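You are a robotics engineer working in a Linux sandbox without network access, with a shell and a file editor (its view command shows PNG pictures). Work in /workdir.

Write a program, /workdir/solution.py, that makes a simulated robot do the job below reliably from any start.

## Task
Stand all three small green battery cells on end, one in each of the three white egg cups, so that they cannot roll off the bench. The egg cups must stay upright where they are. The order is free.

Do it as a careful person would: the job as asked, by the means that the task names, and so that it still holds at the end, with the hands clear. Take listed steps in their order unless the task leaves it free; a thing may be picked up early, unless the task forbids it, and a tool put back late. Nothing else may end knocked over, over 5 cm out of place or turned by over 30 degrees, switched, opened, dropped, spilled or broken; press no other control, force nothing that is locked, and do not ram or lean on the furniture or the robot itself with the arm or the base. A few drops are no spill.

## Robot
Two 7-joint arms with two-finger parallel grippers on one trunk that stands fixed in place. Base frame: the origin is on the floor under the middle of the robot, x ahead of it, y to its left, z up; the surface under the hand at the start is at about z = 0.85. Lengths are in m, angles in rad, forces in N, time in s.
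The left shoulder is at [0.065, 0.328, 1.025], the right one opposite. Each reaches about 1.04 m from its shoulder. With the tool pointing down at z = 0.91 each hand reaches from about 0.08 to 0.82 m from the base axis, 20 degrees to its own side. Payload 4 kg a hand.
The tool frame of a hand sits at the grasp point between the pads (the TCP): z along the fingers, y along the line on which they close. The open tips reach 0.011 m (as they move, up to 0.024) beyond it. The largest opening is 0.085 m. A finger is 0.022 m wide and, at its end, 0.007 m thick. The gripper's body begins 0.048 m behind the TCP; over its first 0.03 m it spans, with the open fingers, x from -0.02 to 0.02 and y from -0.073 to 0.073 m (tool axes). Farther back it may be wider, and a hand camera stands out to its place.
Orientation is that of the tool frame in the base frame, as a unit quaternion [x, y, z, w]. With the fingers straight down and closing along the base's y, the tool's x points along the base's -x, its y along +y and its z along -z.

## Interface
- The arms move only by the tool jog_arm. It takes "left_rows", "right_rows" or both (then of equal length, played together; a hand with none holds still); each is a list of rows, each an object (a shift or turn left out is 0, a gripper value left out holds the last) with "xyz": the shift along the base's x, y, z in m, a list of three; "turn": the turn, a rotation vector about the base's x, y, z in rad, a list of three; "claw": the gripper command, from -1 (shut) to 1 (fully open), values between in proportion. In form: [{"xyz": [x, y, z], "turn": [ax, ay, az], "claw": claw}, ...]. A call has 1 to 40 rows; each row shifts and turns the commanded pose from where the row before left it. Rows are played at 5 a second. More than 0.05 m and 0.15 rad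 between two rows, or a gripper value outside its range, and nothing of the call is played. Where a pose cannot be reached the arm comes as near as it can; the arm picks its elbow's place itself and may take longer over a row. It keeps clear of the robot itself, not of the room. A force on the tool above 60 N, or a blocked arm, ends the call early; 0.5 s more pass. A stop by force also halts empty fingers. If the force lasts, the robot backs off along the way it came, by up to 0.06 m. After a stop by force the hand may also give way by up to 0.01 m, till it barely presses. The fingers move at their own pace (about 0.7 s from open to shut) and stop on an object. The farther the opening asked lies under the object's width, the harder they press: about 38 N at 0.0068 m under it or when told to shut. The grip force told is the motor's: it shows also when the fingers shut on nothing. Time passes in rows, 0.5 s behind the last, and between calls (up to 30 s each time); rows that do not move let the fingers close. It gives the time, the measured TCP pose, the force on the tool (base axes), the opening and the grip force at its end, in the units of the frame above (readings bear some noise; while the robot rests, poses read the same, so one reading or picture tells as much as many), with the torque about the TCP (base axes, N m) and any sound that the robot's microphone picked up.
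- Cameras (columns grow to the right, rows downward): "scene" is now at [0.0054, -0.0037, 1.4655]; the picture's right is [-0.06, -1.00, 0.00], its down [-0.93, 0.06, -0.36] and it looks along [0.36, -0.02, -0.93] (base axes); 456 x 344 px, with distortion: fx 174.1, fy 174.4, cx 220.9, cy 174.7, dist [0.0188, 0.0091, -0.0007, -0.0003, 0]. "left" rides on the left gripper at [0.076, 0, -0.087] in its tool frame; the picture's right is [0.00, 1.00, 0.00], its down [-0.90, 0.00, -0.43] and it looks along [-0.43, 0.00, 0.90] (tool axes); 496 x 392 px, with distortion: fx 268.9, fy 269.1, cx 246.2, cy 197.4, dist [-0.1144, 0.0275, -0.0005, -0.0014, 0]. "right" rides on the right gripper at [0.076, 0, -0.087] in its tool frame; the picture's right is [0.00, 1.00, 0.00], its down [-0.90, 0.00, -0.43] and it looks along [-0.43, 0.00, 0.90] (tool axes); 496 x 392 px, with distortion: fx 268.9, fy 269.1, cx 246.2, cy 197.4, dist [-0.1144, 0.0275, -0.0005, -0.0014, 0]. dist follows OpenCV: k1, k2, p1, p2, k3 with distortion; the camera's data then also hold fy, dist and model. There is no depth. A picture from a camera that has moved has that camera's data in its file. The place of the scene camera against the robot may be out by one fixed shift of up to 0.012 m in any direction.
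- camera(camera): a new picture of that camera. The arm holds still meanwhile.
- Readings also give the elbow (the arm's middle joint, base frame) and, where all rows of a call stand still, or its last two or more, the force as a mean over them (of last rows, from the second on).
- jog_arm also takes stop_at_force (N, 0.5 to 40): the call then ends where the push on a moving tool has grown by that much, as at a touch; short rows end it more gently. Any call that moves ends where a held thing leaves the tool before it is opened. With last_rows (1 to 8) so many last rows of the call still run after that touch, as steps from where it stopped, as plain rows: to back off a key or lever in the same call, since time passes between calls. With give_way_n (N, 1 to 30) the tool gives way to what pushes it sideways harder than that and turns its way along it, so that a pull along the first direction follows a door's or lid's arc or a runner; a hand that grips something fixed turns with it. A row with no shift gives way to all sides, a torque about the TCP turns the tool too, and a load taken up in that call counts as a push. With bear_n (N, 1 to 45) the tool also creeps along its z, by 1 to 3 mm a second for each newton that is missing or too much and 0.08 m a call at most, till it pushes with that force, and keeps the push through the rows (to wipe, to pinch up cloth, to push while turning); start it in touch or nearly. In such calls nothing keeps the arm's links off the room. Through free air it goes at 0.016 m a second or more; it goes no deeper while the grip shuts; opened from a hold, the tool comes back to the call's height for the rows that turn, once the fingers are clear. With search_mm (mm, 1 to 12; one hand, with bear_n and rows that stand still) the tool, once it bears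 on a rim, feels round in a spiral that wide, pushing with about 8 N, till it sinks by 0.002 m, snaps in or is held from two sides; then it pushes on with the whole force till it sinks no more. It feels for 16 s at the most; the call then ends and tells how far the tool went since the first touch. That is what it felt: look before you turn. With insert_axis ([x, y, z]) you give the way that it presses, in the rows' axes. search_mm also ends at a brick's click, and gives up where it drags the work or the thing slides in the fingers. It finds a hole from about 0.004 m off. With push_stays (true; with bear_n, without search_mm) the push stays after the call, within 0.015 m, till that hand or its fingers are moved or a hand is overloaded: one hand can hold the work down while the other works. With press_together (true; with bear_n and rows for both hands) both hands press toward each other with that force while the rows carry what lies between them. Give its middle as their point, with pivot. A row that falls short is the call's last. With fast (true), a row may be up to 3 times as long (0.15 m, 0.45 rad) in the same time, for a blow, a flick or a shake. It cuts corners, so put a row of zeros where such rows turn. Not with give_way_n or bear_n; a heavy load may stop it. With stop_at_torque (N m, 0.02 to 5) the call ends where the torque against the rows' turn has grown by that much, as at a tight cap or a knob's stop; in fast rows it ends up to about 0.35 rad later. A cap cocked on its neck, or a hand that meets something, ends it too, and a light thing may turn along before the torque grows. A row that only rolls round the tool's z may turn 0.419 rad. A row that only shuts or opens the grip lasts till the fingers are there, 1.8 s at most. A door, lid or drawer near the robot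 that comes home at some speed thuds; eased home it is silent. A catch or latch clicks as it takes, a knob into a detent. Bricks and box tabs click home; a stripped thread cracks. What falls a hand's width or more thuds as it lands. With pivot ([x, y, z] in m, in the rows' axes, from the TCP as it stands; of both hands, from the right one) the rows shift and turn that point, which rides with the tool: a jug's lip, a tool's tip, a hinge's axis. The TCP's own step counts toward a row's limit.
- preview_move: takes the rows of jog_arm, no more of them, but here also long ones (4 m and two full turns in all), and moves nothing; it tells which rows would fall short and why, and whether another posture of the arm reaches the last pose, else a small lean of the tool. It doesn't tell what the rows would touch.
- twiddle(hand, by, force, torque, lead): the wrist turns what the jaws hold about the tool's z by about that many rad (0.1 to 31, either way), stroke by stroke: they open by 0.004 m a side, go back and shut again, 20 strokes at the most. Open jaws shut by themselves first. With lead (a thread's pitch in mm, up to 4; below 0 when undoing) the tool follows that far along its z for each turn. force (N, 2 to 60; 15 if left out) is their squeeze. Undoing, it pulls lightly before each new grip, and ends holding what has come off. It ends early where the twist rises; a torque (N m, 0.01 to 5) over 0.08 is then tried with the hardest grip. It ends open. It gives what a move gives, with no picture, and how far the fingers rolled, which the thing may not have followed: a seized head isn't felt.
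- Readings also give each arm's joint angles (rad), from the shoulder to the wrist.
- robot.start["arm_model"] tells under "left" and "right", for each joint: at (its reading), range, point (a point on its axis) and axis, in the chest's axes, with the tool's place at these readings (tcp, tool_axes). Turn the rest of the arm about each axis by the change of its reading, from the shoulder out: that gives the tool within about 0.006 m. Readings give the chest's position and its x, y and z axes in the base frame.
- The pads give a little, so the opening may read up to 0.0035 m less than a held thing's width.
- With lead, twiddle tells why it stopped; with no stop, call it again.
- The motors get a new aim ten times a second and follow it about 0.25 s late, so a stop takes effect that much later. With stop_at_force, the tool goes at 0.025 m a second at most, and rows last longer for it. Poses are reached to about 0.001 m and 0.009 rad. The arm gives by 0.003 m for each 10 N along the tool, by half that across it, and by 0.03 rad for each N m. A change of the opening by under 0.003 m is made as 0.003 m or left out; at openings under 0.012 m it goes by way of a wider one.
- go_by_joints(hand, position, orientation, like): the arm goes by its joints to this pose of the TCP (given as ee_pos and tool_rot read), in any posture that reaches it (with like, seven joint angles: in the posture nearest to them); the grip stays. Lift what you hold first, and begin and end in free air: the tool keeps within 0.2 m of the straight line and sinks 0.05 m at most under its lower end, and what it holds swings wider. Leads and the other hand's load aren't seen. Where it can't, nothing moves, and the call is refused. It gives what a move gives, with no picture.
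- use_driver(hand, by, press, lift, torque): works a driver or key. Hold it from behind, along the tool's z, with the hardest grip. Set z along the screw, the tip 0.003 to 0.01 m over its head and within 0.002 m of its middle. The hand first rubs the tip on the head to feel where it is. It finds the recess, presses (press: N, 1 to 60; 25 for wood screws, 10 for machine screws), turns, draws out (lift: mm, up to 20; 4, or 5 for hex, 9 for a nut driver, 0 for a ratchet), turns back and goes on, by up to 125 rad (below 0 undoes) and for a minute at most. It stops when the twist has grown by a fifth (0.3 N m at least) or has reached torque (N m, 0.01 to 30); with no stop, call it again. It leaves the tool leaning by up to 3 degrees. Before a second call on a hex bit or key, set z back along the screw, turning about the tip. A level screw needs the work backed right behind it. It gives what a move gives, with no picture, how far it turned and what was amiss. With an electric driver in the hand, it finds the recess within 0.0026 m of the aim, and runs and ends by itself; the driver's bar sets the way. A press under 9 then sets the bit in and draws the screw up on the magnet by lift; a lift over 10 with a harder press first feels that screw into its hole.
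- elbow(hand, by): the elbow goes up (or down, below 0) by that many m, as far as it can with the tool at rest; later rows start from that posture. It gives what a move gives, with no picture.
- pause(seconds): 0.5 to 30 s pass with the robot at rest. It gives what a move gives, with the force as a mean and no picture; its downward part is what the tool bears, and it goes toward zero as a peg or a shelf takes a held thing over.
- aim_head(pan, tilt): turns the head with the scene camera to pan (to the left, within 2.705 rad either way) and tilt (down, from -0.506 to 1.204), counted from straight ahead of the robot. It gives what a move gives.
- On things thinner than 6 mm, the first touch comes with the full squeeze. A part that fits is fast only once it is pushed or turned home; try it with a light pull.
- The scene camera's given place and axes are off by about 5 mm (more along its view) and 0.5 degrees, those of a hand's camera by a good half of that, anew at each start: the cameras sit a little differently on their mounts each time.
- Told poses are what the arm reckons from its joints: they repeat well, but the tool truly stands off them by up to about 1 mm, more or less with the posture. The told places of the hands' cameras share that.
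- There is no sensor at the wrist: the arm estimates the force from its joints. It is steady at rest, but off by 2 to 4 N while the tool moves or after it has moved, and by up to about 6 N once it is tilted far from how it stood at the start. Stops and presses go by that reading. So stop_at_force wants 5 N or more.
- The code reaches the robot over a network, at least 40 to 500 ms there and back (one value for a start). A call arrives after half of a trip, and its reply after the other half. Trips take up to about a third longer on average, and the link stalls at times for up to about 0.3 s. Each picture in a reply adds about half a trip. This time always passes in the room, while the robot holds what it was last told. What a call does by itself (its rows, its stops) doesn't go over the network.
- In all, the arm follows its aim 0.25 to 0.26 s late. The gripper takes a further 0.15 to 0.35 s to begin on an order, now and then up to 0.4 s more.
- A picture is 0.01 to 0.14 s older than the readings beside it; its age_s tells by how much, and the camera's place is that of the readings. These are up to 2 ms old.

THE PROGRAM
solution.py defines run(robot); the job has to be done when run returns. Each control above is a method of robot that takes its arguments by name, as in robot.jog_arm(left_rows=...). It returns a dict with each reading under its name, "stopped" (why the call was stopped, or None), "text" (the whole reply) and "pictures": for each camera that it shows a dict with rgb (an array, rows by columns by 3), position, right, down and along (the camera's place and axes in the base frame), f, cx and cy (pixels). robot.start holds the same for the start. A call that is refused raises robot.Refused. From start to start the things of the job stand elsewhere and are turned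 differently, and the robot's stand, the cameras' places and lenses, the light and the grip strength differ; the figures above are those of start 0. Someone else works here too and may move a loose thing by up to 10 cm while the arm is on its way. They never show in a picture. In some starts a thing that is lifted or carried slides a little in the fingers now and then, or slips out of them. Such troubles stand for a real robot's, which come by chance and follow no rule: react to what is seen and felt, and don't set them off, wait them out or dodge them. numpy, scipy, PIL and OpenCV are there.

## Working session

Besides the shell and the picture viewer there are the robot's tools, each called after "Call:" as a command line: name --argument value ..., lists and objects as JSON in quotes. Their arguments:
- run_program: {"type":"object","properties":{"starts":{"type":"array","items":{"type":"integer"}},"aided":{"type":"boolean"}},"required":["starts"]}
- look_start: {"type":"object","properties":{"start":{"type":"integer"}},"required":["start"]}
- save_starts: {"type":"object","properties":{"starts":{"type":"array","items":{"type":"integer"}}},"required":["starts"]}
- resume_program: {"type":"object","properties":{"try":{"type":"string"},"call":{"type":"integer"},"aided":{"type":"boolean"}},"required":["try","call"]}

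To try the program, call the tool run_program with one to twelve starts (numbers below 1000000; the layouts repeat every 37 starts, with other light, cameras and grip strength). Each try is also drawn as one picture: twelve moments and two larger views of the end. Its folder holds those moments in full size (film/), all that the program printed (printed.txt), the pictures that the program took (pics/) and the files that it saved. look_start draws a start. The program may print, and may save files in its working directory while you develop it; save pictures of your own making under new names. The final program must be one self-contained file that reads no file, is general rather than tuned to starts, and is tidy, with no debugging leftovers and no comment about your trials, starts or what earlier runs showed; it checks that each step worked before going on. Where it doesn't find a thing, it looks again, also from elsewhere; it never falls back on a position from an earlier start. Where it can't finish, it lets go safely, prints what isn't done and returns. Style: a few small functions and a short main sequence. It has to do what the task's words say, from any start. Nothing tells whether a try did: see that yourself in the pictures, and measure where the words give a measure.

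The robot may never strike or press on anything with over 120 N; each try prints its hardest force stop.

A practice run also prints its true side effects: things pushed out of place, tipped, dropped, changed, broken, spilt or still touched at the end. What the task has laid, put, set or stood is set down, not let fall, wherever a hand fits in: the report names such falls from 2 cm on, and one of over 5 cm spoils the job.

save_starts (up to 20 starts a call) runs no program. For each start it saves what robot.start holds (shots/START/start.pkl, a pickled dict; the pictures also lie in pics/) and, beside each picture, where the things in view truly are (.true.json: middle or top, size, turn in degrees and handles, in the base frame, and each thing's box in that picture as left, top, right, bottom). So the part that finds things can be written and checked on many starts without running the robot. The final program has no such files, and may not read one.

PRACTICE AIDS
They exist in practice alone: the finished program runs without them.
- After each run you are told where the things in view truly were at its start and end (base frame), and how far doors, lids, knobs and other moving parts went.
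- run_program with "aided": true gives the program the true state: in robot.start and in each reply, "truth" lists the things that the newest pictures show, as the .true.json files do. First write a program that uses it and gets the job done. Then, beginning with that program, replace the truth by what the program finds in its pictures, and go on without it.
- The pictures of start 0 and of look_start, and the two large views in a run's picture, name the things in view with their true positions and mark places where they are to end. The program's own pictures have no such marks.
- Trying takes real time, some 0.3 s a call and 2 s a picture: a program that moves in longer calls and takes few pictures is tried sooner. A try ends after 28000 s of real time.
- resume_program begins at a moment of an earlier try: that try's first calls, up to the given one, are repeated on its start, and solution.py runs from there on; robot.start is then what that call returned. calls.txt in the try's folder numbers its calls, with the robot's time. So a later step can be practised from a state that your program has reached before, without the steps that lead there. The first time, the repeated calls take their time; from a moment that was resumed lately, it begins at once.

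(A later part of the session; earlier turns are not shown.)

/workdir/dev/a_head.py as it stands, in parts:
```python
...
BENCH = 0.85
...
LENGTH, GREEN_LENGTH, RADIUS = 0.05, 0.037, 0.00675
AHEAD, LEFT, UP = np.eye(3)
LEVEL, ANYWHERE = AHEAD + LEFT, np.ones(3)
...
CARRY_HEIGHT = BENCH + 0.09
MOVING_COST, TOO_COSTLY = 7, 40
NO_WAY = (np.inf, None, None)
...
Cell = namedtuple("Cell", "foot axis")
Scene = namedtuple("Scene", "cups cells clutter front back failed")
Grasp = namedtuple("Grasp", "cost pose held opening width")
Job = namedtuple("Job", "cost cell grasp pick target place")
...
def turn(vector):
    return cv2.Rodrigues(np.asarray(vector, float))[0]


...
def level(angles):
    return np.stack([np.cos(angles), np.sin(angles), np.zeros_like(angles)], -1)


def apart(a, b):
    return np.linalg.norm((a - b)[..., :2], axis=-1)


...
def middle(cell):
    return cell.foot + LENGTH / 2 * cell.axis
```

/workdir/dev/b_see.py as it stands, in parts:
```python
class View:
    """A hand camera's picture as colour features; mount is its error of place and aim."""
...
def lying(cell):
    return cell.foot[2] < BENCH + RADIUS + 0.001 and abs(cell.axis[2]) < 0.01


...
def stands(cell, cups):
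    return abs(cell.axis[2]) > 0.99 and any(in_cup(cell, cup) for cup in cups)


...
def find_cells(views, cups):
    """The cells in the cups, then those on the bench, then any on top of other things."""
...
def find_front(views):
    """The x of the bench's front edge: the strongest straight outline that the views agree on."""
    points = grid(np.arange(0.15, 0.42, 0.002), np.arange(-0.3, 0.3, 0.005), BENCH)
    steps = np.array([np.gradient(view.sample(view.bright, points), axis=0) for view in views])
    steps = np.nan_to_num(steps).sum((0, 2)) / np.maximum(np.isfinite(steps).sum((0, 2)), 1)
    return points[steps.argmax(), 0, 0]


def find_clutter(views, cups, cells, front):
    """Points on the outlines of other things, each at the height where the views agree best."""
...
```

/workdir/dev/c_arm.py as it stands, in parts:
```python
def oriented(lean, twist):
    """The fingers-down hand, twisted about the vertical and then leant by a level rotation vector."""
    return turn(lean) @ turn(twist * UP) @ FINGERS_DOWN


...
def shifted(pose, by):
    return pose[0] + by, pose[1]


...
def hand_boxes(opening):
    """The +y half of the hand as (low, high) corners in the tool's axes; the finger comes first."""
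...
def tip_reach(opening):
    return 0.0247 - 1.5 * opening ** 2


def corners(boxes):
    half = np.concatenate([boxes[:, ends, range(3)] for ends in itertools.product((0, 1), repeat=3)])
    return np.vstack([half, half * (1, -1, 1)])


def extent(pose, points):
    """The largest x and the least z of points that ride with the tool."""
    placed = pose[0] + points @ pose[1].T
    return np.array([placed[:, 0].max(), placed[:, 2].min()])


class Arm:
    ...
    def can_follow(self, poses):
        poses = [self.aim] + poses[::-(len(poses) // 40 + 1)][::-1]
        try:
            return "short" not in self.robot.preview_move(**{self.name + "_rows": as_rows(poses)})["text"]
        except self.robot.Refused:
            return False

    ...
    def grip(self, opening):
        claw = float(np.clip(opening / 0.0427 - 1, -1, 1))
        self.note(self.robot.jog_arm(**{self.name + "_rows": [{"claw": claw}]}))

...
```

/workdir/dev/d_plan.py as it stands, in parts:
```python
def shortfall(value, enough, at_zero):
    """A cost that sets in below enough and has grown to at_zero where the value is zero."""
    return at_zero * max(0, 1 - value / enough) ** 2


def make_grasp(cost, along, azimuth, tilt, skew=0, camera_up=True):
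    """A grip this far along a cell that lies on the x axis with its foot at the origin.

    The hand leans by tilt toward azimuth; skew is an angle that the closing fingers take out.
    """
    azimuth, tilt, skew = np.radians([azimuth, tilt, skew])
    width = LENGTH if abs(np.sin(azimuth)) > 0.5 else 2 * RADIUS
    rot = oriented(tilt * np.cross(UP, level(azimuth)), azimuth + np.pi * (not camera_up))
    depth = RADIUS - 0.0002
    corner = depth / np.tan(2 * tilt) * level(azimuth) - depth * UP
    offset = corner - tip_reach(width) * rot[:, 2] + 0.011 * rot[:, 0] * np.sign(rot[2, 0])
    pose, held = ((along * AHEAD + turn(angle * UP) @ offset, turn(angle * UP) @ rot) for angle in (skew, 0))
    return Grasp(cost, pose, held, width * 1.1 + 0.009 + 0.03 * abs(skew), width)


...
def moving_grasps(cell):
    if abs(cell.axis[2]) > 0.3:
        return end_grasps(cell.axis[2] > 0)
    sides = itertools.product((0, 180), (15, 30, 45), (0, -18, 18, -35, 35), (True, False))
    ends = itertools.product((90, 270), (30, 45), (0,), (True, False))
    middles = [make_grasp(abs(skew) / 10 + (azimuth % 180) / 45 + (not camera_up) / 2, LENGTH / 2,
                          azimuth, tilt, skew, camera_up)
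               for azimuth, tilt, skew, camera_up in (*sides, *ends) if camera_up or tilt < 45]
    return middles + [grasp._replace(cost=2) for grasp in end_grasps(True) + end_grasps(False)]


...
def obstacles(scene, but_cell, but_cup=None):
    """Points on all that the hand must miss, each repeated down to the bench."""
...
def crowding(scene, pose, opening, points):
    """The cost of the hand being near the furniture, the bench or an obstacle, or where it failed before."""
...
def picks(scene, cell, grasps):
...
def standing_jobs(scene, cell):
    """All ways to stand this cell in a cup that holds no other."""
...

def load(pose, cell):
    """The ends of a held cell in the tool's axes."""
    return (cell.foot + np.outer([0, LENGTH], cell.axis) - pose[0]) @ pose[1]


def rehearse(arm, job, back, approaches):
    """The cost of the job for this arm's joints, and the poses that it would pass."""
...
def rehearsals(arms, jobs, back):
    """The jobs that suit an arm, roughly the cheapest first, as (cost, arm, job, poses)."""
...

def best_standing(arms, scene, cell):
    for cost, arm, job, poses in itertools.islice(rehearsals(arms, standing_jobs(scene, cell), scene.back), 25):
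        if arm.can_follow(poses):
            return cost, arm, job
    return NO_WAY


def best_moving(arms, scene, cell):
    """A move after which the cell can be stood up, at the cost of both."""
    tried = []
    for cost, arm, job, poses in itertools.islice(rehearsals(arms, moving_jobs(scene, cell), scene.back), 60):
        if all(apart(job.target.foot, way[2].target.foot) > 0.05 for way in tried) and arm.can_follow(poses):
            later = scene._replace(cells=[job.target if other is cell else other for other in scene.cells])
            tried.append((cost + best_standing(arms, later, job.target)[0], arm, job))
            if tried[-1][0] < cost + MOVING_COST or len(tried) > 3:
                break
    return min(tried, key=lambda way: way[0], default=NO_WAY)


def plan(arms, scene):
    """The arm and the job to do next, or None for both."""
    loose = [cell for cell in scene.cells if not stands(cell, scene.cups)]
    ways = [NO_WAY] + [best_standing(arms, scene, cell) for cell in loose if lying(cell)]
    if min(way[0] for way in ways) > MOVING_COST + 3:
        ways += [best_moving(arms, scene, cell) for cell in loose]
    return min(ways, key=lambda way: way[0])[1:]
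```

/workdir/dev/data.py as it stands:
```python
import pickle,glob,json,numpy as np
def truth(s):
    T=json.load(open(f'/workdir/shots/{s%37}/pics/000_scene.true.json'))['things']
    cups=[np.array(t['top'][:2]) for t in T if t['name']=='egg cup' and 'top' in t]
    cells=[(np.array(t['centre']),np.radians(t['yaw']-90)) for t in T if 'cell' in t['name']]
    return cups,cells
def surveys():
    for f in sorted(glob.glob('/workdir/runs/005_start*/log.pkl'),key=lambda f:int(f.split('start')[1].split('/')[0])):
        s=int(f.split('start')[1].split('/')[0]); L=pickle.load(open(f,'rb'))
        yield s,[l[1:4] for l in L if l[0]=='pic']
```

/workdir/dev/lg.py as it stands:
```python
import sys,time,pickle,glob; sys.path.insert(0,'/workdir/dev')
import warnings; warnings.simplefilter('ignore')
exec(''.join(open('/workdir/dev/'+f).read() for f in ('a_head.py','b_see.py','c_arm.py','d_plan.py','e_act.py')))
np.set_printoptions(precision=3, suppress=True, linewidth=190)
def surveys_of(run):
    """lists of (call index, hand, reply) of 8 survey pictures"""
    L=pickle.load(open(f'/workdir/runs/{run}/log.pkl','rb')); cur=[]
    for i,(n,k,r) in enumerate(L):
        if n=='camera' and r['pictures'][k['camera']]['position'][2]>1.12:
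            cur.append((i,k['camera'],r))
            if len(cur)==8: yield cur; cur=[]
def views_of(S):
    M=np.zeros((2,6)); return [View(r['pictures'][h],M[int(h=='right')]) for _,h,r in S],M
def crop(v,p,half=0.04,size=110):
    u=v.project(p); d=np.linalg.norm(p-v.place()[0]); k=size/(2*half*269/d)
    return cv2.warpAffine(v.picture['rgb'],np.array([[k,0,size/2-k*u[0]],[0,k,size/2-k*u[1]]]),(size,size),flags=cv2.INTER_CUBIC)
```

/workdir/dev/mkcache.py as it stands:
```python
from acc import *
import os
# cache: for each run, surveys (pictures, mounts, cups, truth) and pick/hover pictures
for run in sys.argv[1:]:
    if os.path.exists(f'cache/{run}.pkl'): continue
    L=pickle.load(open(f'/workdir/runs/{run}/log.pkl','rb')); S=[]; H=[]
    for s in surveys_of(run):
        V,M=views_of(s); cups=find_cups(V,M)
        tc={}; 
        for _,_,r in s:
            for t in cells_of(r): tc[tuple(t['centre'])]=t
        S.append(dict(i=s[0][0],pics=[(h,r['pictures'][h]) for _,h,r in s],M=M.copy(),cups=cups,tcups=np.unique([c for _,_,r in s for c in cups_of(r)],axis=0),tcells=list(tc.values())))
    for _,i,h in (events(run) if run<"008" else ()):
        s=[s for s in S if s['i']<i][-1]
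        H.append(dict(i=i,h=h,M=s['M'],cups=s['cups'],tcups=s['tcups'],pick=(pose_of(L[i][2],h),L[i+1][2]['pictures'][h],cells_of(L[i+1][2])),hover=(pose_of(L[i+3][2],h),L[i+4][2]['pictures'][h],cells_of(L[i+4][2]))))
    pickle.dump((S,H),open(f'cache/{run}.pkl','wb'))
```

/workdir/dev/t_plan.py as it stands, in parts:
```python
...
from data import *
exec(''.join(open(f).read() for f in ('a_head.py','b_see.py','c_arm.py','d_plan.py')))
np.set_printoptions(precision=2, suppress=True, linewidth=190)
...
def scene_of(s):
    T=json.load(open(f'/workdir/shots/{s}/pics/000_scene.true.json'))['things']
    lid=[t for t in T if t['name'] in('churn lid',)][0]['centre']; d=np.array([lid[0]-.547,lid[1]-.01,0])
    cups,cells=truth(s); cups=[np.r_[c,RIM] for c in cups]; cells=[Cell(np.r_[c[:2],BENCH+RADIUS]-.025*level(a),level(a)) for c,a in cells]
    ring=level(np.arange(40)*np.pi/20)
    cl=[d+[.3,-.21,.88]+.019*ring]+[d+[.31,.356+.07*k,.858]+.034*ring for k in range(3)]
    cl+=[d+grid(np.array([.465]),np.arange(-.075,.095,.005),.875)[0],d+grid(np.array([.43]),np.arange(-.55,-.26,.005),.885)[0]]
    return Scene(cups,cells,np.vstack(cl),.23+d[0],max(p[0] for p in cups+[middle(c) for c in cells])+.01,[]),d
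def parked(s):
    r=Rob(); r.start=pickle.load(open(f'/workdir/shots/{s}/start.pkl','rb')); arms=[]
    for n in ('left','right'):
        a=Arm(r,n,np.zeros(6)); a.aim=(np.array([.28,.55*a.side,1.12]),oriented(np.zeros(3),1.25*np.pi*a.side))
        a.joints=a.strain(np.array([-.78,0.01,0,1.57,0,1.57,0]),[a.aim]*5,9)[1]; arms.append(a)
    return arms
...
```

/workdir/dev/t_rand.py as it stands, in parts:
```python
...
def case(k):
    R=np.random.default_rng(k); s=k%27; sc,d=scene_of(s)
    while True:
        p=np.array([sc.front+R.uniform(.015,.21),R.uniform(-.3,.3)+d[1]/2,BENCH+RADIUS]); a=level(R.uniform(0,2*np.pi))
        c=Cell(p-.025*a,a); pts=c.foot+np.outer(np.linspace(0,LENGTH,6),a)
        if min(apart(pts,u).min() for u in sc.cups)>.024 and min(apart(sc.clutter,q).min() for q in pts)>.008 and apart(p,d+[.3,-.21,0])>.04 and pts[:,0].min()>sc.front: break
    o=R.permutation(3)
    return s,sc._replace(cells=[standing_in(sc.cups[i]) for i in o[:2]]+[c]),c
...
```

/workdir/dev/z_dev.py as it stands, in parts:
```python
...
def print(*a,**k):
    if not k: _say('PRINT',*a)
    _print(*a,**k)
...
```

```bash
cd /workdir/dev; export OMP_NUM_THREADS=1
cat > t_rand2.py <<'P'
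from t_rand import *
import t_plan
t_plan.TOO_COSTLY=400
def G(alongs,tilts,skews,endskews=(0,),etilts=(30,45)):
    g=[make_grasp(abs(sk)/10+(not cu)/2+abs(al-.025)*100,al,az,t,sk,cu) for al,az,t,sk,cu in itertools.product(alongs,(0,180),tilts,skews,(True,False)) if cu or t<45]
    g+=[make_grasp(2+abs(sk)/10+(not cu)/2,.025,az,t,sk,cu) for az,t,sk,cu in itertools.product((90,270),etilts,endskews,(True,False)) if cu or t<45]
    return g
sets=dict(cur=None,al=G((.012,.025,.038),(15,30,45),(0,-18,18,-35,35)),tilt=G((.025,),(7,15,22,30,38,45,55),(0,-18,18,-35,35),(0,),(7,15,22,30,38,45,55)),all=G((.012,.025,.038),(7,15,22,30,38,45,55),(0,-18,18,-35,35),(0,-12,12),(7,15,22,30,38,45,55)))
rows=[l.split() for f in('r0.txt','r1.txt') for l in open(f)]
for r in rows:
    if 'FAIL' not in r and float(r[11].split('/')[0])<25: continue
    s,sc,c=case(int(r[0])); o=[]
    for back in (sc.back,sc.front+.2):
        for n,g in sets.items():
            w=min(picks(sc._replace(back=max(back,sc.back)),c,g or moving_grasps(c)),key=lambda w:w[0],default=(999,))
            o.append('%3.0f'%w[0])
        o.append('|')
    print(' '.join(r[i] for i in(0,2,4,8,10,11)).ljust(28),*o,flush=True)
P
python t_rand2.py
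```

```text
4 199 -32 351 56 FAIL         55  55  55  54 |  55  55  55  54 |
8 169 25 140 39 FAIL          57  49  51  27 |  40  40  26  25 |
9 185 -27 217 47 FAIL         61  50  61  50 |  59  43  56  43 |
10 201 -9 298 66 FAIL         78  65  71  33 |  78  65  71  33 |
14 177 -7 252 114 FAIL        30  30  30  10 |  17  17   8   7 |
31 191 -24 242 204 FAIL       22  22  22   7 |  22  22  22   7 |
46 136 31 30 45 FAIL          15  12  23   7 |   2   2   2   2 |
50 169 31 197 56 33/34        26  13  24  12 |  26  13  24  12 |
56 157 26 353 59 FAIL         24  11  20  11 |  14   6  14   4 |
63 124 34 70 95 33/35          6   6   6   6 |   0   0   0   0 |
64 199 -7 23 72 FAIL          35  34  35  30 |  35  34  35  30 |
68 109 61 242 34 30/32        32  24  37  18 |  30  21  25   9 |
74 189 18 243 71 FAIL         40  38  40  37 |  40  38  40  37 |
84 158 18 269 51 FAIL         72  72  65  58 |  13   8  12   6 |
95 121 49 81 48 FAIL          51  25  47  19 |   8   4   7   4 |
97 146 24 187 46 FAIL         49  45  54  38 |  48  19  48  19 |
100 178 -11 103 71 FAIL       53  41  37  23 |  18   9  10   7 |
106 207 -11 44 219 FAIL       15  15  15  15 |  15  15  15  15 |
107 174 23 79 52 FAIL         56  56  55  32 |  56  56  55  32 |
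110 196 -13 256 53 FAIL       75  75  75  75 |  75  75  75  75 |
118 196 -4 99 115 FAIL        33  33  33   8 |  33  33  33   8 |
122 176 -6 135 69 25/26       17  17  17  17 |  13  12   9   9 |
123 195 3 295 103 25/27       14   9   7   7 |  14   9   7   7 |
138 198 -22 213 60 FAIL       40  37  40  37 |  40  37  40  37 |
141 159 39 0 31 36/39         23  13  21  13 |  23  13  21  13 |
146 171 15 152 59 28/30       24  24  24  24 |  22  22  21  18 |
151 149 21 172 64 37/38       34  21  23  14 |  15   9  15   7 |
166 155 12 253 140 33/37      16  16  16   5 |   5   5   2   2 |
169 108 59 165 37 FAIL        41  32  39  23 |   9   9   3   3 |
174 195 -7 332 55 FAIL        59  56  59  55 |  59  56  59  55 |
183 201 -3 247 87 FAIL        54  41  50  24 |  54  41  50  24 |
196 187 -20 261 67 29/30      19  19  19  19 |  18  18  18  18 |
198 171 -13 31 100 25/26       7   5   7   5 |   2   2   2   2 |
205 192 -22 296 56 FAIL       71  60  66  58 |  71  60  66  58 |
215 193 4 358 64 FAIL         30  11  24  11 |  30  11  24  11 |
217 182 19 263 76 27/27       18  18  17   3 |  18  18  17   3 |
218 206 -23 287 102 36/37     27  24  20  12 |  27  24  20  12 |
219 149 27 292 40 FAIL        58  58  58  58 |  50  50  50  37 |
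223 188 -21 243 69 FAIL       50  49  50  26 |  44  44  44  21 |
234 171 32 101 60 FAIL        46  44  46  40 |  46  44  46  40 |
236 176 31 331 55 30/32       14   9  14   7 |  14   9  14   7 |
249 200 -2 337 53 FAIL        70  70  70  63 |  70  70  70  63 |
252 125 33 290 55 FAIL        48  53  36  28 |  23  18  22  14 |
260 197 -47 252 121 FAIL      30  29  30  20 |  30  29  30  20 |
299 154 29 10 39 28/31         8   5  18   5 |   8   5  10   4 |
```

```bash
cd /workdir/dev; export OMP_NUM_THREADS=1; cat slips.py; for r in ../runs/00[789]_*; do echo -n "$(basename $r):$(grep -c 'left the tool' $r/dev.txt)/$(grep -c ' plan ' $r/dev.txt) "; done; echo; python slips.py $(cd ../runs; ls -d 00[789]_*) 2>&1 | cut -c1-200
```

```text
from acc import *
for run in sys.argv[1:]:
    L=pickle.load(open(f'/workdir/runs/{run}/log.pkl','rb')); o=[]
    for i,(n,k,r) in enumerate(L):
        for h in ('left','right'):
            if n=='jog_arm' and k.get(h+'_rows')==[{'claw':-1.0}] and r[h+'_opening']>0.005:
                g=pose_of(r,h); cs=[t for l in L[i-4:i] for t in cells_of(l[2])]
                if not cs: continue
                c=min(cs,key=lambda t:np.linalg.norm(t['centre']-g[0]))
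                if c['centre'][2]>0.858: continue
                cor=g[0]+g[1]@np.array([0.011*-np.sign(g[1][2,0]),0,tip_reach(r[h+'_opening'])])
                f=unit(g[1][:,2]*LEVEL); al=(c['centre']-cor)@f
                lost=None
                for j in range(i+1,min(i+9,len(L))):
                    if 'claw' in str(L[j][1]): break
                    if 'left the tool' in str(L[j][2].get('stopped')): lost=(j-i,L[j][2]['stopped'][11:17],'z%.0f'%((L[j][2][h+'_ee_pos'][2]-g[0][2])*1000)); break
                o.append('%s%d t%d h%.1f a%.0f o%.1f F%.0f%s'%(h[0],i+1,round(np.degrees(np.arccos(-g[1][2,2]))),(cor[2]-BENCH)*1000,al*1000,r[h+'_opening']*1000,r[h+'_finger_force'],' LOST%s'%(lost,) if lost else ''))
    print(run,' | '.join(o))
007_start1:0/6 007_start12:0/6 007_start15:0/9 007_start17:1/5 007_start2:0/3 007_start23:0/3 007_start5:0/8 007_start7:0/5 008_start11:7/12 008_start13:10/11 008_start14:0/14 008_start3:2/12 008_start4:2/11 008_start8:4/9 009_start11:0/6 009_start13:2/5 009_start17:2/8 009_start2:0/5 009_start23:4/7 009_start8:6/13 
007_start1 r51 t55 h0.1 a16 o13.6 F38 | r89 t30 h0.1 a7 o13.6 F37 | r119 t35 h0.4 a22 o13.6 F38 | l158 t45 h0.1 a5 o13.6 F37 | l188 t45 h0.2 a19 o13.6 F38
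007_start12 r26 t45 h1.0 a18 o13.6 F35 | r61 t15 h-0.1 a14 o13.6 F35 | r91 t45 h0.1 a19 o13.6 F36 | l122 t30 h0.2 a12 o49.9 F34 | r152 t45 h0.1 a21 o13.6 F35
007_start15 l26 t35 h0.1 a21 o13.7 F23 | l73 t30 h-0.3 a3 o13.7 F23 | l115 t15 h0.4 a13 o13.7 F22 | r143 t35 h0.2 a24 o13.7 F23 | r180 t30 h0.1 a0 o13.7 F23 | l208 t35 h-0.1 a22 o13.7 F22 | l239 t35 h
007_start17 r34 t30 h1.1 a4 o49.9 F25 | l64 t35 h0.3 a21 o13.6 F25 | l95 t35 h0.5 a25 o13.6 F22 | l126 t35 h0.4 a22 o13.6 F25 | l157 t35 h0.5 a25 o13.6 F24 LOST(7, 'row 8 ', 'z44')
007_start2 l25 t35 h0.1 a21 o13.7 F36 | r67 t30 h0.4 a6 o50.0 F37 | l96 t35 h0.0 a22 o13.7 F37
007_start23 l49 t45 h0.3 a21 o13.5 F38 | r81 t35 h-0.0 a22 o13.5 F38
007_start5 r65 t30 h1.2 a4 o50.0 F43 | r96 t35 h-0.0 a21 o13.7 F43 | r135 t15 h0.9 a12 o13.7 F43 | r164 t35 h-0.4 a24 o13.7 F43 | l198 t35 h-0.2 a25 o13.7 F43 | r233 t15 h0.1 a11 o13.7 F43 | l261 t35 
007_start7 l23 t35 h-0.4 a22 o13.6 F42 | l58 t15 h0.6 a10 o13.6 F42 | l88 t45 h0.4 a16 o13.6 F42 | r119 t30 h0.5 a4 o13.6 F42 | l147 t35 h0.4 a20 o13.6 F42
008_start11 r32 t45 h1.5 a1 o50.0 F38 | l62 t55 h1.1 a15 o13.6 F38 LOST(2, 'row 13', 'z111') | r102 t30 h0.8 a4 o50.0 F38 | l156 t35 h0.7 a19 o13.6 F38 | r186 t30 h1.3 a4 o50.0 F38 | l213 t45 h1.0 a18
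008_start13 l25 t45 h1.5 a18 o13.6 F22 LOST(1, 'row 3 ', 'z83') | r54 t35 h0.8 a20 o13.6 F23 LOST(1, 'row 3 ', 'z84') | l81 t35 h0.8 a20 o13.6 F23 | r110 t35 h0.5 a20 o13.6 F23 LOST(1, 'row 3 ', 'z83'
008_start14 r24 t35 h1.1 a20 o13.7 F38 | r59 t35 h0.6 a20 o13.7 F39 | r121 t35 h1.4 a21 o13.7 F39 | l155 t15 h0.8 a11 o13.7 F38 | l182 t35 h1.0 a18 o13.7 F39 | l297 t15 h0.8 a10 o13.7 F39 | r324 t45 h
008_start3 l25 t45 h0.8 a17 o13.7 F33 | l57 t15 h1.0 a11 o13.7 F33 | l86 t35 h1.2 a19 o13.7 F33 | l228 t35 h1.2 a19 o13.7 F33 | r255 t45 h1.1 a17 o13.7 F33 | r287 t45 h0.9 a-0 o49.9 F32 | l316 t45 h1.
008_start4 l32 t15 h1.1 a11 o13.6 F29 | r80 t30 h0.6 a5 o13.6 F30 | r107 t35 h1.0 a20 o13.6 F30 | l145 t30 h1.0 a3 o50.0 F29 | r174 t35 h0.8 a21 o13.6 F30 LOST(1, 'row 3 ', 'z83') | r201 t35 h1.6 a21 
008_start8 r29 t35 h0.8 a20 o13.6 F38 | r63 t30 h1.0 a2 o13.6 F38 | r90 t45 h1.1 a18 o13.6 F38 LOST(1, 'row 3 ', 'z83') | l121 t15 h0.8 a11 o13.6 F38 | l150 t45 h0.9 a19 o13.6 F38 | r177 t35 h0.8 a19 
009_start11 r31 t30 h0.7 a5 o50.0 F38 | r61 t35 h-0.1 a21 o13.6 F38 | r100 t30 h0.4 a5 o50.0 F37 | r131 t35 h0.7 a20 o13.6 F38 | r166 t15 h0.6 a12 o13.6 F38 | r193 t46 h1.1 a18 o13.6 F38
009_start13 l25 t45 h0.3 a19 o13.6 F23 | r55 t35 h0.1 a21 o13.6 F23 LOST(1, 'row 7 ', 'z37') | r81 t35 h0.0 a21 o13.6 F23 | r112 t45 h0.3 a2 o13.6 F23 | r141 t45 h1.0 a18 o13.6 F23
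009_start17 r61 t30 h0.3 a5 o49.9 F25 | r90 t45 h0.3 a18 o13.6 F24 | r124 t15 h0.6 a9 o13.6 F25 | r151 t45 h0.4 a18 o13.6 F25 LOST(1, 'row 14', 'z83') | l176 t35 h0.6 a20 o13.6 F25 | l206 t14 h0.2 a8 
009_start2 l24 t35 h0.1 a19 o13.7 F36 | l65 t30 h0.3 a2 o50.0 F37 | r92 t35 h0.2 a20 o13.7 F37 | r128 t45 h0.4 a0 o13.7 F37 | r157 t45 h0.2 a17 o13.7 F37
009_start23 r24 t35 h0.4 a21 o13.5 F38 LOST(1, 'row 12', 'z68') | l49 t35 h0.5 a21 o13.5 F38 | l83 t15 h-0.1 a13 o13.5 F38 | r112 t35 h0.3 a19 o13.5 F38 LOST(1, 'row 12', 'z70') | r137 t35 h0.2 a19 o1
009_start8 l28 t15 h0.7 a12 o13.6 F38 LOST(1, 'row 8 ', 'z42') | r89 t15 h0.2 a10 o13.6 F37 | r117 t45 h0.3 a18 o13.6 F38 LOST(2, 'row 12', 'z102') | l149 t45 h0.0 a1 o49.9 F38 | r176 t45 h0.3 a18 o13
```

```bash
cd /workdir/dev; export OMP_NUM_THREADS=1
cat > t_mc.py <<'P'
from t_plan import *
# realistic disturbance: one slip or bystander move at a random job of the nominal sequence; saves the scenes
def free(sc,c,cell,d,margin):
    pts=c.foot+np.outer(np.linspace(0,LENGTH,6),c.axis)
    others=[o.foot+np.outer(np.linspace(0,LENGTH,6),o.axis) for o in sc.cells if o is not cell and lying(o)]
    return (min(apart(pts,u).min() for u in sc.cups)>.024+margin and min(apart(sc.clutter,q).min() for q in pts)>.008+margin and apart(middle(c),d+[.3,-.21,0])>.04 and pts[:,0].min()>sc.front
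        and all(min(apart(o,q).min() for q in pts)>.014+margin for o in others) and pts[:,0].max()<sc.front+.228)
out=[]
for s in range(int(sys.argv[1]),27,2):
    R=np.random.default_rng(s); sc,d=scene_of(s); arms=parked(s); seq=[]
    for k in range(9):
        arm,job=plan(arms,sc)
        if job is None: break
        seq.append((sc,job,rehearse(arm,job,sc.back,{})[0])); sc=sc._replace(cells=[job.target if c is job.cell else c for c in sc.cells])
    print(s,'done' if all(stands(c,sc.cups) for c in sc.cells) else 'FAIL',' '.join('%s%.0f'%('m' if lying(j.target) else 'U',c) for _,j,c in seq),flush=True)
    for n in range(12):
        sc,job,_=seq[R.integers(len(seq))]; kind='by' if n<3 else 'lift' if n<8 else 'carry'
        for _ in range(200):
            m=middle(job.cell); az=np.arctan2(job.cell.axis[1],job.cell.axis[0])
            if kind=='by': p=m+R.uniform(.06,.1)*level(R.uniform(0,7)); az+=R.normal()*.1
            elif kind=='lift': p=m+R.normal(size=3)*.028*LEVEL; az+=R.normal()*.5
            else: p=m+R.uniform()*(middle(job.target)-m)+R.normal(size=3)*.035*LEVEL; az=R.uniform(0,7)
            p[2]=BENCH+RADIUS; c=Cell(p-.025*level(az),level(az))
            if free(sc,c,job.cell,d,.005*(kind=='by')): break
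        out.append((s,kind,tuple(sc._replace(cells=[tuple(c if o is job.cell else o) for o in sc.cells])),tuple(c)))
pickle.dump(out,open('mc%s.pkl'%sys.argv[1],'wb'))
P
cat > t_mc2.py <<'P'
from t_plan import *
C=pickle.load(open('mc0.pkl','rb'))+pickle.load(open('mc1.pkl','rb'))
def case(k):
    s,kind,sc,c=C[k]; sc=Scene(*sc); return s,kind,sc._replace(cells=[Cell(*o) for o in sc.cells],failed=[]),Cell(*c)
def solve(s,sc):
    arms=parked(s); out=[]
    for k in range(9):
        if all(stands(c,sc.cups) for c in sc.cells): return out
        arm,job=plan(arms,sc)
        if job is None: return out+['FAIL']
        out.append((job,rehearse(arm,job,sc.back,{})[0]))
        sc=sc._replace(cells=[job.target if c is job.cell else c for c in sc.cells])
    return out+['FAIL']
if __name__=='__main__':
    ks=range(*map(int,sys.argv[1].split(':'))) if ':' in sys.argv[1] else map(int,sys.argv[1].split(','))
    for k in ks:
        s,kind,sc,c=case(k); t=time.time(); out=solve(s,sc); m=middle(c)
        print(k,s,kind,'worst %.0f'%max(99 if o=='FAIL' else o[1] for o in out),'x-f %.0f back-x %.0f y %.0f az %d cup %.0f'%((m[0]-sc.front)*1e3,(sc.back-m[0])*1e3,m[1]*1e3,np.degrees(np.arctan2(c.axis[1],c.axis[0]))%360,1e3*min(apart(m,u) for u in sc.cups)),
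              ' '.join(o if o=='FAIL' else '%s%.0f'%('m' if lying(o[0].target) else 'U',o[1]) for o in out),'%.0fs'%(time.time()-t),flush=True)
P
(python t_mc.py 0 > n0.txt 2>&1 &) ; python t_mc.py 1 > n1.txt 2>&1; sleep 20; cat n0.txt n1.txt | sort -n | tr '\n' ';'
(nohup python t_mc2.py 0:324:2 > q0.txt 2>&1 &) ; (nohup python t_mc2.py 1:324:2 > q1.txt 2>&1 &); sleep 400; wc -l q0.txt q1.txt
```

```text
0 done m10 U2 m9 U3 m14 U3;1 done U3 m8 U3 m10 U10;2 done U3 U7 m21 U3;3 done U1 m14 U1 m9 U5;4 done m10 U3 m13 U1 m13 U2;5 done U1 m14 U1 U23;6 done m9 U1 m9 U2 m15 U2;7 done U1 m13 U6 m15 U6;8 done U6 m10 U2 m13 U1;9 done m11 U1 U14 m16 U1;10 done U1 m10 U2 m38 m8 U1;11 done m12 U2 m13 U1 m12 U7;12 done U1 m9 U1 m11 U1;13 done U1 U3 m11 U1;14 done U3 U7 m15 m9 U2;15 done U6 m9 m8 U3 m22 U1;16 done U3 U14 m13 U9;17 done m14 U1 m14 U2 m19 U1;18 done U1 m8 U3 m14 U6;19 done U8 m9 U1 m11 U1;20 done U1 m10 U1 m9 U2;21 done m8 U3 m14 U1 m17 U1;22 done m14 U1 m13 U3 m21 U3;23 done U2 m8 U1 m33 U1;24 done U1 U2 m9 U1;25 done U2 m8 U2 m10 U3;26 done U1 U1 U2;
Still running in the background as job /tmp/bash_jobs.1000/20e488ff85d7 (pid 3938).
```

```bash
sleep 420; cd /workdir/dev; wc -l q0.txt q1.txt; cat q0.txt q1.txt | awk '{w=$5; b=(w>=99)?"fail":(w>=30)?"30+":(w>=20)?"20+":"ok"; c[$3" "b]++} END{for(k in c)print k,c[k]}' | sort; cat q0.txt q1.txt | awk '$5>=99' | cut -c1-120
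```

```text
  114 q0.txt
  115 q1.txt
  229 total
by 20+ 5
by 30+ 2
by fail 8
by ok 43
carry 20+ 9
carry 30+ 4
carry fail 9
carry ok 54
lift 20+ 11
lift 30+ 6
lift fail 1
lift ok 77
8 0 carry worst 99 x-f 94 back-x 80 y 206 az 249 cup 48 FAIL 0s
26 4 by worst 99 x-f 168 back-x -1 y 266 az 289 cup 57 m13 U2 FAIL 3s
48 8 by worst 99 x-f 195 back-x -1 y 384 az 73 cup 150 FAIL 11s
74 12 by worst 99 x-f 187 back-x 1 y 148 az 264 cup 91 FAIL 0s
82 12 carry worst 99 x-f 190 back-x -2 y 285 az 298 cup 67 m11 U1 FAIL 2s
132 22 by worst 99 x-f 181 back-x 6 y 353 az 105 cup 38 FAIL 0s
138 22 lift worst 99 x-f 192 back-x -5 y 304 az 98 cup 78 FAIL 0s
178 1 carry worst 99 x-f 147 back-x 54 y -56 az 321 cup 24 m8 U3 m10 U9 FAIL 23s
180 3 by worst 99 x-f 179 back-x -3 y -43 az 176 cup 45 FAIL 2s
204 7 by worst 99 x-f 128 back-x 39 y 108 az 94 cup 39 FAIL 0s
226 9 carry worst 99 x-f 112 back-x 46 y 34 az 255 cup 48 FAIL 0s
1 0 by worst 99 x-f 177 back-x -3 y 100 az 187 cup 46 m14 U3 FAIL 2s
45 6 carry worst 99 x-f 194 back-x 4 y 260 az 180 cup 53 FAIL 0s
47 6 carry worst 99 x-f 151 back-x 47 y 328 az 23 cup 27 FAIL 1s
143 22 carry worst 99 x-f 163 back-x 24 y 323 az 160 cup 47 FAIL 0s
165 26 carry worst 99 x-f 148 back-x 49 y 2 az 239 cup 48 U1 U2 FAIL 1s
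203 5 carry worst 99 x-f 119 back-x 50 y 257 az 339 cup 26 FAIL 0s
229 11 by worst 99 x-f 179 back-x 7 y 54 az 292 cup 68 m12 U2 m13 U3 FAIL 11s
```

```bash
cd /workdir/dev; export OMP_NUM_THREADS=1; sleep 200; wc -l q0.txt q1.txt; cp d_plan.py d_plan_v9.py
python - <<'P'
s=open('d_plan.py').read()
s=s.replace("corner = depth / np.tan(2 * tilt) * level(azimuth) - depth * UP","corner = min(depth / np.tan(2 * tilt), 0.011) * level(azimuth) - depth * UP")
old=s[s.index("    sides = itertools.product((0, 180)"):s.index("    return middles + [grasp")]
new='''    sides = itertools.product((0.014, LENGTH / 2, 0.036), (0, 180), (0, -18, 18, -35, 35))
    ends = itertools.product([LENGTH / 2], (90, 270), (0, -10, 10))
    middles = [make_grasp(abs(skew) / 10 + (azimuth % 180) / 45 + abs(along - LENGTH / 2) * 100 + (not camera_up) / 2,
                          along, azimuth, tilt, skew, camera_up)
               for along, azimuth, skew in (*sides, *ends) for tilt in (3, 15, 25, 35, 45, 55)
               for camera_up in (True, False) if camera_up or tilt < 45]
'''
s=s.replace(old,new)
open('d_plan.py','w').write(s)
P
H=$(cat q0.txt q1.txt | awk '$5>=30{print $1}' | sort -n); echo $H | wc -w
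A=$(echo "$H" | awk 'NR%2' | paste -sd,); B=$(echo "$H" | awk 'NR%2==0' | paste -sd,); echo $A > hardA; echo $B > hardB
(timeout 360 python t_mc2.py $A > h0.txt 2>&1 &); timeout 360 python t_mc2.py $B > h1.txt 2>&1; cat h0.txt h1.txt | sort -k5 -n | cut -c1-120
```

```text
  162 q0.txt
  162 q1.txt
  324 total
42
256 15 lift worst 17 x-f 124 back-x 74 y 292 az 342 cup 54 m17 U1 8s
323 25 carry worst 18 x-f 162 back-x 34 y -84 az 281 cup 51 m9 U1 m18 U3 8s
300 23 by worst 19 x-f 121 back-x 79 y -73 az 197 cup 58 m9 U2 m11 U1 m19 U1 12s
303 23 lift worst 19 x-f 91 back-x 109 y 21 az 171 cup 90 U2 m19 U1 2s
307 23 lift worst 19 x-f 71 back-x 129 y 46 az 163 cup 113 U1 m19 U1 2s
309 23 carry worst 19 x-f 94 back-x 106 y -2 az 123 cup 72 U1 m19 U1 2s
310 23 carry worst 19 x-f 134 back-x 66 y 34 az 202 cup 65 U3 m19 U1 2s
8 0 carry worst 19 x-f 94 back-x 80 y 206 az 249 cup 48 m19 U3 3s
301 23 by worst 20 x-f 211 back-x -11 y 190 az 247 cup 100 m20 U2 2s
212 7 carry worst 22 x-f 117 back-x 50 y -114 az 297 cup 54 m22 U3 m20 U6 10s
205 7 by worst 23 x-f 180 back-x -13 y 168 az 303 cup 113 m23 U7 2s
165 26 carry worst 24 x-f 148 back-x 49 y 2 az 239 cup 48 U1 U2 m24 U1 2s
222 9 lift worst 24 x-f 145 back-x 13 y 96 az 70 cup 114 m24 U1 3s
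17 2 lift worst 25 x-f 197 back-x -14 y 261 az 66 cup 172 m25 U2 20s
296 21 carry worst 25 x-f 177 back-x 21 y 93 az 127 cup 70 m25 U3 2s
305 23 lift worst 25 x-f 202 back-x -2 y 219 az 240 cup 105 m25 U1 2s
62 10 by worst 27 x-f 175 back-x 17 y -29 az 175 cup 72 U5 m27 U1 5s
64 10 lift worst 27 x-f 59 back-x 133 y -248 az 225 cup 79 m9 U1 m10 U2 m27 U1 13s
66 10 lift worst 27 x-f 54 back-x 138 y -76 az 106 cup 116 U4 m27 U1 4s
69 10 carry worst 27 x-f 70 back-x 122 y -212 az 319 cup 73 m9 U1 m10 U2 m27 U1 11s
70 10 carry worst 27 x-f 61 back-x 131 y -76 az 346 cup 109 m9 U1 m27 U1 10s
71 10 carry worst 27 x-f 72 back-x 120 y -67 az 334 cup 100 m11 U1 m27 U1 11s
180 3 by worst 29 x-f 179 back-x -3 y -43 az 176 cup 45 m29 U1 2s
47 6 carry worst 30 x-f 151 back-x 47 y 328 az 23 cup 27 m30 U1 2s
220 9 lift worst 31 x-f 119 back-x 39 y 253 az 147 cup 59 m18 U1 m31 U1 18s
67 10 lift worst 31 x-f 200 back-x -8 y 172 az 64 cup 112 m31 U1 6s
226 9 carry worst 37 x-f 112 back-x 46 y 34 az 255 cup 48 m37 U1 0s
1 0 by worst 99 x-f 177 back-x -3 y 100 az 187 cup 46 m11 U3 FAIL 2s
132 22 by worst 99 x-f 181 back-x 6 y 353 az 105 cup 38 FAIL 0s
138 22 lift worst 99 x-f 192 back-x -5 y 304 az 98 cup 78 FAIL 1s
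143 22 carry worst 99 x-f 163 back-x 24 y 323 az 160 cup 47 FAIL 0s
178 1 carry worst 99 x-f 147 back-x 54 y -56 az 321 cup 24 m8 U3 m10 U8 FAIL 24s
203 5 carry worst 99 x-f 119 back-x 50 y 257 az 339 cup 26 FAIL 1s
204 7 by worst 99 x-f 128 back-x 39 y 108 az 94 cup 39 FAIL 0s
229 11 by worst 99 x-f 179 back-x 7 y 54 az 292 cup 68 m11 U2 m12 U2 FAIL 28s
239 11 carry worst 99 x-f 177 back-x 9 y 217 az 339 cup 32 FAIL 1s
26 4 by worst 99 x-f 168 back-x -1 y 266 az 289 cup 57 m14 U2 FAIL 9s
274 17 carry worst 99 x-f 118 back-x 32 y 85 az 249 cup 48 FAIL 0s
45 6 carry worst 99 x-f 194 back-x 4 y 260 az 180 cup 53 FAIL 1s
48 8 by worst 99 x-f 195 back-x -1 y 384 az 73 cup 150 FAIL 12s
74 12 by worst 99 x-f 187 back-x 1 y 148 az 264 cup 91 FAIL 1s
82 12 carry worst 99 x-f 190 back-x -2 y 285 az 298 cup 67 m11 U1 FAIL 15s
```

```bash
cd /workdir/dev; export OMP_NUM_THREADS=1
python - <<'P'
s=open('d_plan.py').read()
s=s.replace('''def load(pose, cell):''','''def behind(point, way):
    """Poses in which the shut fingers, just off the bench, are about to push a point this way."""
    tips = corners(np.array([[(-0.011, 0, tip_reach(0) - 0.015), (0.011, 0.008, tip_reach(0))]]))
    for tilt, azimuth, twist in itertools.product((0.1, 0.4, 0.7), *[np.arange(12) * np.pi / 6] * 2):
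        rot = oriented(tilt * np.cross(UP, level(azimuth)), twist)
        if rot[:, 2] @ way < 0.35:
            placed = tips @ rot.T
            leading = np.average(placed, 0, np.exp(placed @ way / 0.003))
            yield np.r_[(point - 0.005 * way - leading)[:2], BENCH + 0.0015 - placed[:, 2].min()], rot


def easiest_pick(scene, cell):
    return min((way[0] for way in picks(scene, cell, moving_grasps(cell))), default=TOO_COSTLY)


def pushing_jobs(scene, cell):
    """All ways to push this cell, lengthwise or sideways, to where it is easier to grip."""
    points, now, shut = obstacles(scene, cell), easiest_pick(scene, cell), Grasp(0, None, None, 0, 0)
    around = scene._replace(back=max(scene.back, middle(cell)[0] + 0.02))
    for quarter, distance in itertools.product(range(4), (0.02, 0.04, 0.06)):
        way = turn(quarter * np.pi / 2 * UP) @ cell.axis
        target = Cell(cell.foot + distance * way, cell.axis)
        later = easiest_pick(scene._replace(cells=[other for other in scene.cells if other is not cell]), target)
        if later < now - 4 and middle(target)[0] > scene.front + 0.05:
            gap = apart(points[:, None], target.foot + np.outer(np.linspace(0, LENGTH, 6), cell.axis)).min() - RADIUS
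            for start in behind(middle(cell) - (RADIUS if quarter % 2 else LENGTH / 2) * way, way):
                end = shifted(start, (distance + 0.005) * way)
                cost = later / 2 + shortfall(gap, 0.006, 20) + 5 * (1 + start[1][2, 2])
                cost += max(crowding(around, pose, 0, points) for pose in (start, end))
                yield Job(PUSHING_COST + cost, cell, shut, start, target, end)


def load(pose, cell):''')
old=s[s.index("def best_standing"):s.index("def best_moving")]
s=s.replace(old,'''def first_possible(arms, jobs, back):
    for cost, arm, job, poses in itertools.islice(rehearsals(arms, jobs, back), 25):
        if arm.can_follow(poses):
            return cost, arm, job
    return NO_WAY


def best_standing(arms, scene, cell):
    return first_possible(arms, standing_jobs(scene, cell), scene.back) if lying(cell) else NO_WAY


def best_pushing(arms, scene, cell):
    return first_possible(arms, pushing_jobs(scene, cell), scene.back) if lying(cell) else NO_WAY


''')
old=s[s.index("    loose = [cell for cell in scene.cells if not stands"):]
s=s.replace(old,'''    ways = [NO_WAY]
    for best, worth_trying in ((best_standing, 0), (best_moving, MOVING_COST + 3), (best_pushing, PUSHING_COST + 5)):
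        if min(way[0] for way in ways) > worth_trying:
            ways += [best(arms, scene, cell) for cell in scene.cells if not stands(cell, scene.cups)]
    return min(ways, key=lambda way: way[0])[1:]
''')
open('d_plan.py','w').write(s)
s=open('a_head.py').read()
s=s.replace("MOVING_COST, TOO_COSTLY = 7, 40","MOVING_COST, PUSHING_COST, TOO_COSTLY = 7, 16, 45")
open('a_head.py','w').write(s)
s=open('t_mc2.py').read()
s=s.replace("'%s%.0f'%('m' if lying(o[0].target) else 'U',o[1])","'%s%.0f%s'%('P' if not o[0].grasp.width else 'm' if lying(o[0].target) else 'U',o[1],over(sc,o[0]))")
s=s.replace("if __name__","def over(sc,j):\n    x=max(extent(p,corners(hand_boxes(j.grasp.opening)))[0] for p in (j.pick,j.place))-sc.front\n    return '(x%.0f)'%(x*1000) if x>.205 else ''\nif __name__")
open('t_mc2.py','w').write(s)
P
H=$(cat h0.txt h1.txt | awk '$5>=24{print $1}' | sort -n); echo $H | wc -w
A=$(echo "$H" | awk 'NR%2' | paste -sd,); B=$(echo "$H" | awk 'NR%2==0' | paste -sd,); echo $A > hardA; echo $B > hardB
(timeout 500 python t_mc2.py $A > g0.txt 2>&1 &); timeout 500 python t_mc2.py $B > g1.txt 2>&1; sleep 30; cat g0.txt g1.txt | sort -k5 -n | cut -c1-130
```

```text
31
67 10 lift worst 21 x-f 200 back-x -8 y 172 az 64 cup 112 P21(x210) m19(x241) U1 11s
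222 9 lift worst 22 x-f 145 back-x 13 y 96 az 70 cup 114 P22 m18 U1 8s
165 26 carry worst 24 x-f 148 back-x 49 y 2 az 239 cup 48 U1 U2 m24 U1 5s
17 2 lift worst 25 x-f 197 back-x -14 y 261 az 66 cup 172 m25(x220) U2 23s
296 21 carry worst 25 x-f 177 back-x 21 y 93 az 127 cup 70 P25(x213) m13 U3 6s
66 10 lift worst 25 x-f 54 back-x 138 y -76 az 106 cup 116 U4 P25 m23(x219) U1 11s
62 10 by worst 26 x-f 175 back-x 17 y -29 az 175 cup 72 U5 P26(x215) m13 U1 9s
64 10 lift worst 26 x-f 59 back-x 133 y -248 az 225 cup 79 m9 U1 m10 U2 P26(x215) m13 U1 21s
69 10 carry worst 26 x-f 70 back-x 122 y -212 az 319 cup 73 m9 U1 m10 U2 P26(x215) m13 U1 18s
70 10 carry worst 26 x-f 61 back-x 131 y -76 az 346 cup 109 m9 U1 P26(x215) m13 U1 15s
71 10 carry worst 26 x-f 72 back-x 120 y -67 az 334 cup 100 m11 U1 P26(x215) m13 U1 17s
74 12 by worst 26 x-f 187 back-x 1 y 148 az 264 cup 91 P26(x206) m18 U1 6s
180 3 by worst 29 x-f 179 back-x -3 y -43 az 176 cup 45 m29 U1 5s
138 22 lift worst 30 x-f 192 back-x -5 y 304 az 98 cup 78 P30(x230) m13 U3 5s
47 6 carry worst 30 x-f 151 back-x 47 y 328 az 23 cup 27 m30 U1 4s
220 9 lift worst 31 x-f 119 back-x 39 y 253 az 147 cup 59 m18 U1 m31 U1 23s
26 4 by worst 32 x-f 168 back-x -1 y 266 az 289 cup 57 m14 U2 P32(x206) m27 U5 26s
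45 6 carry worst 32 x-f 194 back-x 4 y 260 az 180 cup 53 P32 P22(x221) m15(x248) U2 12s
143 22 carry worst 34 x-f 163 back-x 24 y 323 az 160 cup 47 P34 P20(x219) U10 10s
226 9 carry worst 37 x-f 112 back-x 46 y 34 az 255 cup 48 m37 U1 3s
82 12 carry worst 38 x-f 190 back-x -2 y 285 az 298 cup 67 m11 U1 P32(x227) m38 U4 42s
178 1 carry worst 42 x-f 147 back-x 54 y -56 az 321 cup 24 m8 U3 m10 U8(x207) m42 U8 46s
1 0 by worst 43 x-f 177 back-x -3 y 100 az 187 cup 46 m11 U3 m43 U1 7s
132 22 by worst 99 x-f 181 back-x 6 y 353 az 105 cup 38 FAIL 2s
203 5 carry worst 99 x-f 119 back-x 50 y 257 az 339 cup 26 FAIL 3s
204 7 by worst 99 x-f 128 back-x 39 y 108 az 94 cup 39 FAIL 3s
239 11 carry worst 99 x-f 177 back-x 9 y 217 az 339 cup 32 FAIL 3s
48 8 by worst 99 x-f 195 back-x -1 y 384 az 73 cup 150 FAIL 14s
```

```bash
cd /workdir/dev; export OMP_NUM_THREADS=1; cat acc.py; cat g0.txt g1.txt | grep -E '^(229|274|305) '; python mkcache.py 009_start11 009_start13 009_start17 009_start2 009_start23 009_start8
cat > t_back.py <<'P'
from acc import *
import glob
for f in sorted(glob.glob('cache/*.pkl')):
    S,H=pickle.load(open(f,'rb')); s=S[0]
    V=[View(p,s['M'][int(h=='right')]) for h,p in s['pics']]; cups=s['cups']
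    cells,front=find_cells(V,cups),find_front(V); cl=find_clutter(V,cups,cells,front)
    back=max(p[0] for p in cups+[middle(c) for c in cells])+.01
    b=cl[cl[:,0]>back-0.01]; b=b[np.argsort(b[:,0])]
    print(f[6:-4],'front %.3f'%front,'seen %.0f'%((back-front)*1e3),' '.join('%.0f/%.0f'%((b[k,0]-front)*1e3,b[k,1]*1e3) for k in (0,3,10,30,60,100)),len(b))
P
python t_back.py
```

```text
from lg import *
import pickle
np.set_printoptions(precision=1)
def pose_of(r,h): return np.array(r[h+'_ee_pos']),Rotation.from_quat(r[h+'_tool_rot']).as_matrix()
def cells_of(r): return [t for t in r.get('truth',[]) if 'cell' in t['name']]
def cups_of(r): return [np.r_[t['top'][:2],RIM] for t in r.get('truth',[]) if t['name']=='egg cup' and 'top' in t]
def events(run):
    L=pickle.load(open(f'/workdir/runs/{run}/log.pkl','rb'))
    for i,(n,k,r) in enumerate(L):
        for h in ('left','right'):
            if n=='jog_arm' and k.get(h+'_rows')==[{'claw':-1.0}] and i+9<len(L) and L[i+1][0]=='camera' and L[i+4][0]=='camera':
                yield L,i,h
if __name__=='__main__':
  for run in sys.argv[1:]:
    for L,i,h in events(run):
        g=pose_of(L[i][2],h); c=min(cells_of(L[i+1][2]),key=lambda t:np.linalg.norm(t['centre']-g[0]))
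        m=(np.array(c['centre'])-g[0])@g[1]
        hov=pose_of(L[i+3][2],h); c2=min(cells_of(L[i+4][2]),key=lambda t:np.linalg.norm(t['centre']-hov[0])); m2=(np.array(c2['centre'])-hov[0])@hov[1]
        if not (L[i+6][2].get('stopped') and 'claw' in str(L[i+7][1])): continue
        rel=pose_of(L[i+6][2],h); pred=rel[0]+rel[1]@m2
        fin=min([t for l in L[i+8:i+30] for t in cells_of(l[2])],key=lambda t:np.linalg.norm(t['centre']-pred))
        cup=min([t for l in L[i:i+30] for t in cups_of(l[2])],key=lambda t:apart(t,pred))
        f=unit(rel[1][:,2]*LEVEL); A=np.array([f,np.cross(UP,f),UP]); 
        print(run[4:],i,h[0],'inhand',m*1000,'slid',(m2-m)*1000,'tilt',c2['tilt'],'final-pred',A@(fin['centre']-pred)*1000,'final-cup',(A@(fin['centre']-cup))[:2]*1000,fin['tilt'])
229 11 by worst 26 x-f 179 back-x 7 y 54 az 292 cup 68 m11 U2 m12 U2 P26(x216) m16 U10 70s
274 17 carry worst 44 x-f 118 back-x 32 y 85 az 249 cup 48 P44 P23 U15 25s
305 23 lift worst 23 x-f 202 back-x -2 y 219 az 240 cup 105 P23(x211) P23(x248) U5 7s
006_start0 front 0.228 seen 174 168/-536 196/-532 200/-444 204/-436 204/-316 208/-352 880
006_start9 front 0.280 seen 156 176/-536 184/-540 192/-540 200/-436 200/-316 204/-352 1060
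007_start1 front 0.228 seen 200 192/-420 196/-416 200/-412 204/-412 208/-424 212/-468 843
007_start12 front 0.280 seen 188 180/-540 180/256 184/260 192/-420 196/-400 200/-312 991
007_start15 front 0.230 seen 200 194/-532 194/-412 194/-384 198/-256 202/-348 206/-392 861
007_start17 front 0.326 seen 153 146/132 150/136 182/-372 190/-376 198/-448 202/-460 712
007_start2 front 0.228 seen 187 196/-324 200/-444 200/-348 204/-460 204/-336 208/-392 792
007_start23 front 0.278 seen 202 194/-464 194/-424 194/-396 198/-396 202/-396 206/-376 1075
007_start5 front 0.280 seen 169 172/264 192/-428 192/-400 196/-408 200/-452 204/-488 852
007_start7 front 0.278 seen 169 170/-36 178/-80 194/-380 198/-68 202/-340 206/-364 663
008_start11 front 0.230 seen 186 178/-536 182/-532 194/-532 202/-432 202/-312 206/-352 819
008_start13 front 0.280 seen 198 192/-384 192/-372 192/264 196/-344 200/-400 204/-436 821
008_start14 front 0.278 seen 172 202/-540 202/-528 202/-500 206/-532 206/-400 210/-424 452
008_start3 front 0.280 seen 175 196/-380 196/-336 200/-492 200/-400 204/-480 204/-320 1110
008_start4 front 0.230 seen 168 162/-488 162/-476 190/-536 194/-432 198/-408 202/-332 955
008_start8 front 0.326 seen 196 186/-372 186/-360 190/-372 194/-352 198/-380 202/-392 740
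009_start11 front 0.230 seen 186 178/-536 186/-532 198/-460 202/-436 202/-316 206/-348 780
009_start13 front 0.280 seen 198 192/-404 192/-392 192/-364 196/-364 200/-392 204/-420 806
009_start17 front 0.326 seen 153 146/132 154/132 182/-372 190/-384 198/-452 202/-472 676
009_start2 front 0.228 seen 187 196/-332 200/-468 200/-380 204/-484 204/-360 208/-416 806
009_start23 front 0.278 seen 202 194/-480 194/-468 194/-440 198/-464 202/-488 206/-512 1128
009_start8 front 0.326 seen 196 190/-388 190/-376 190/-348 198/-472 198/-352 202/-360 744
```

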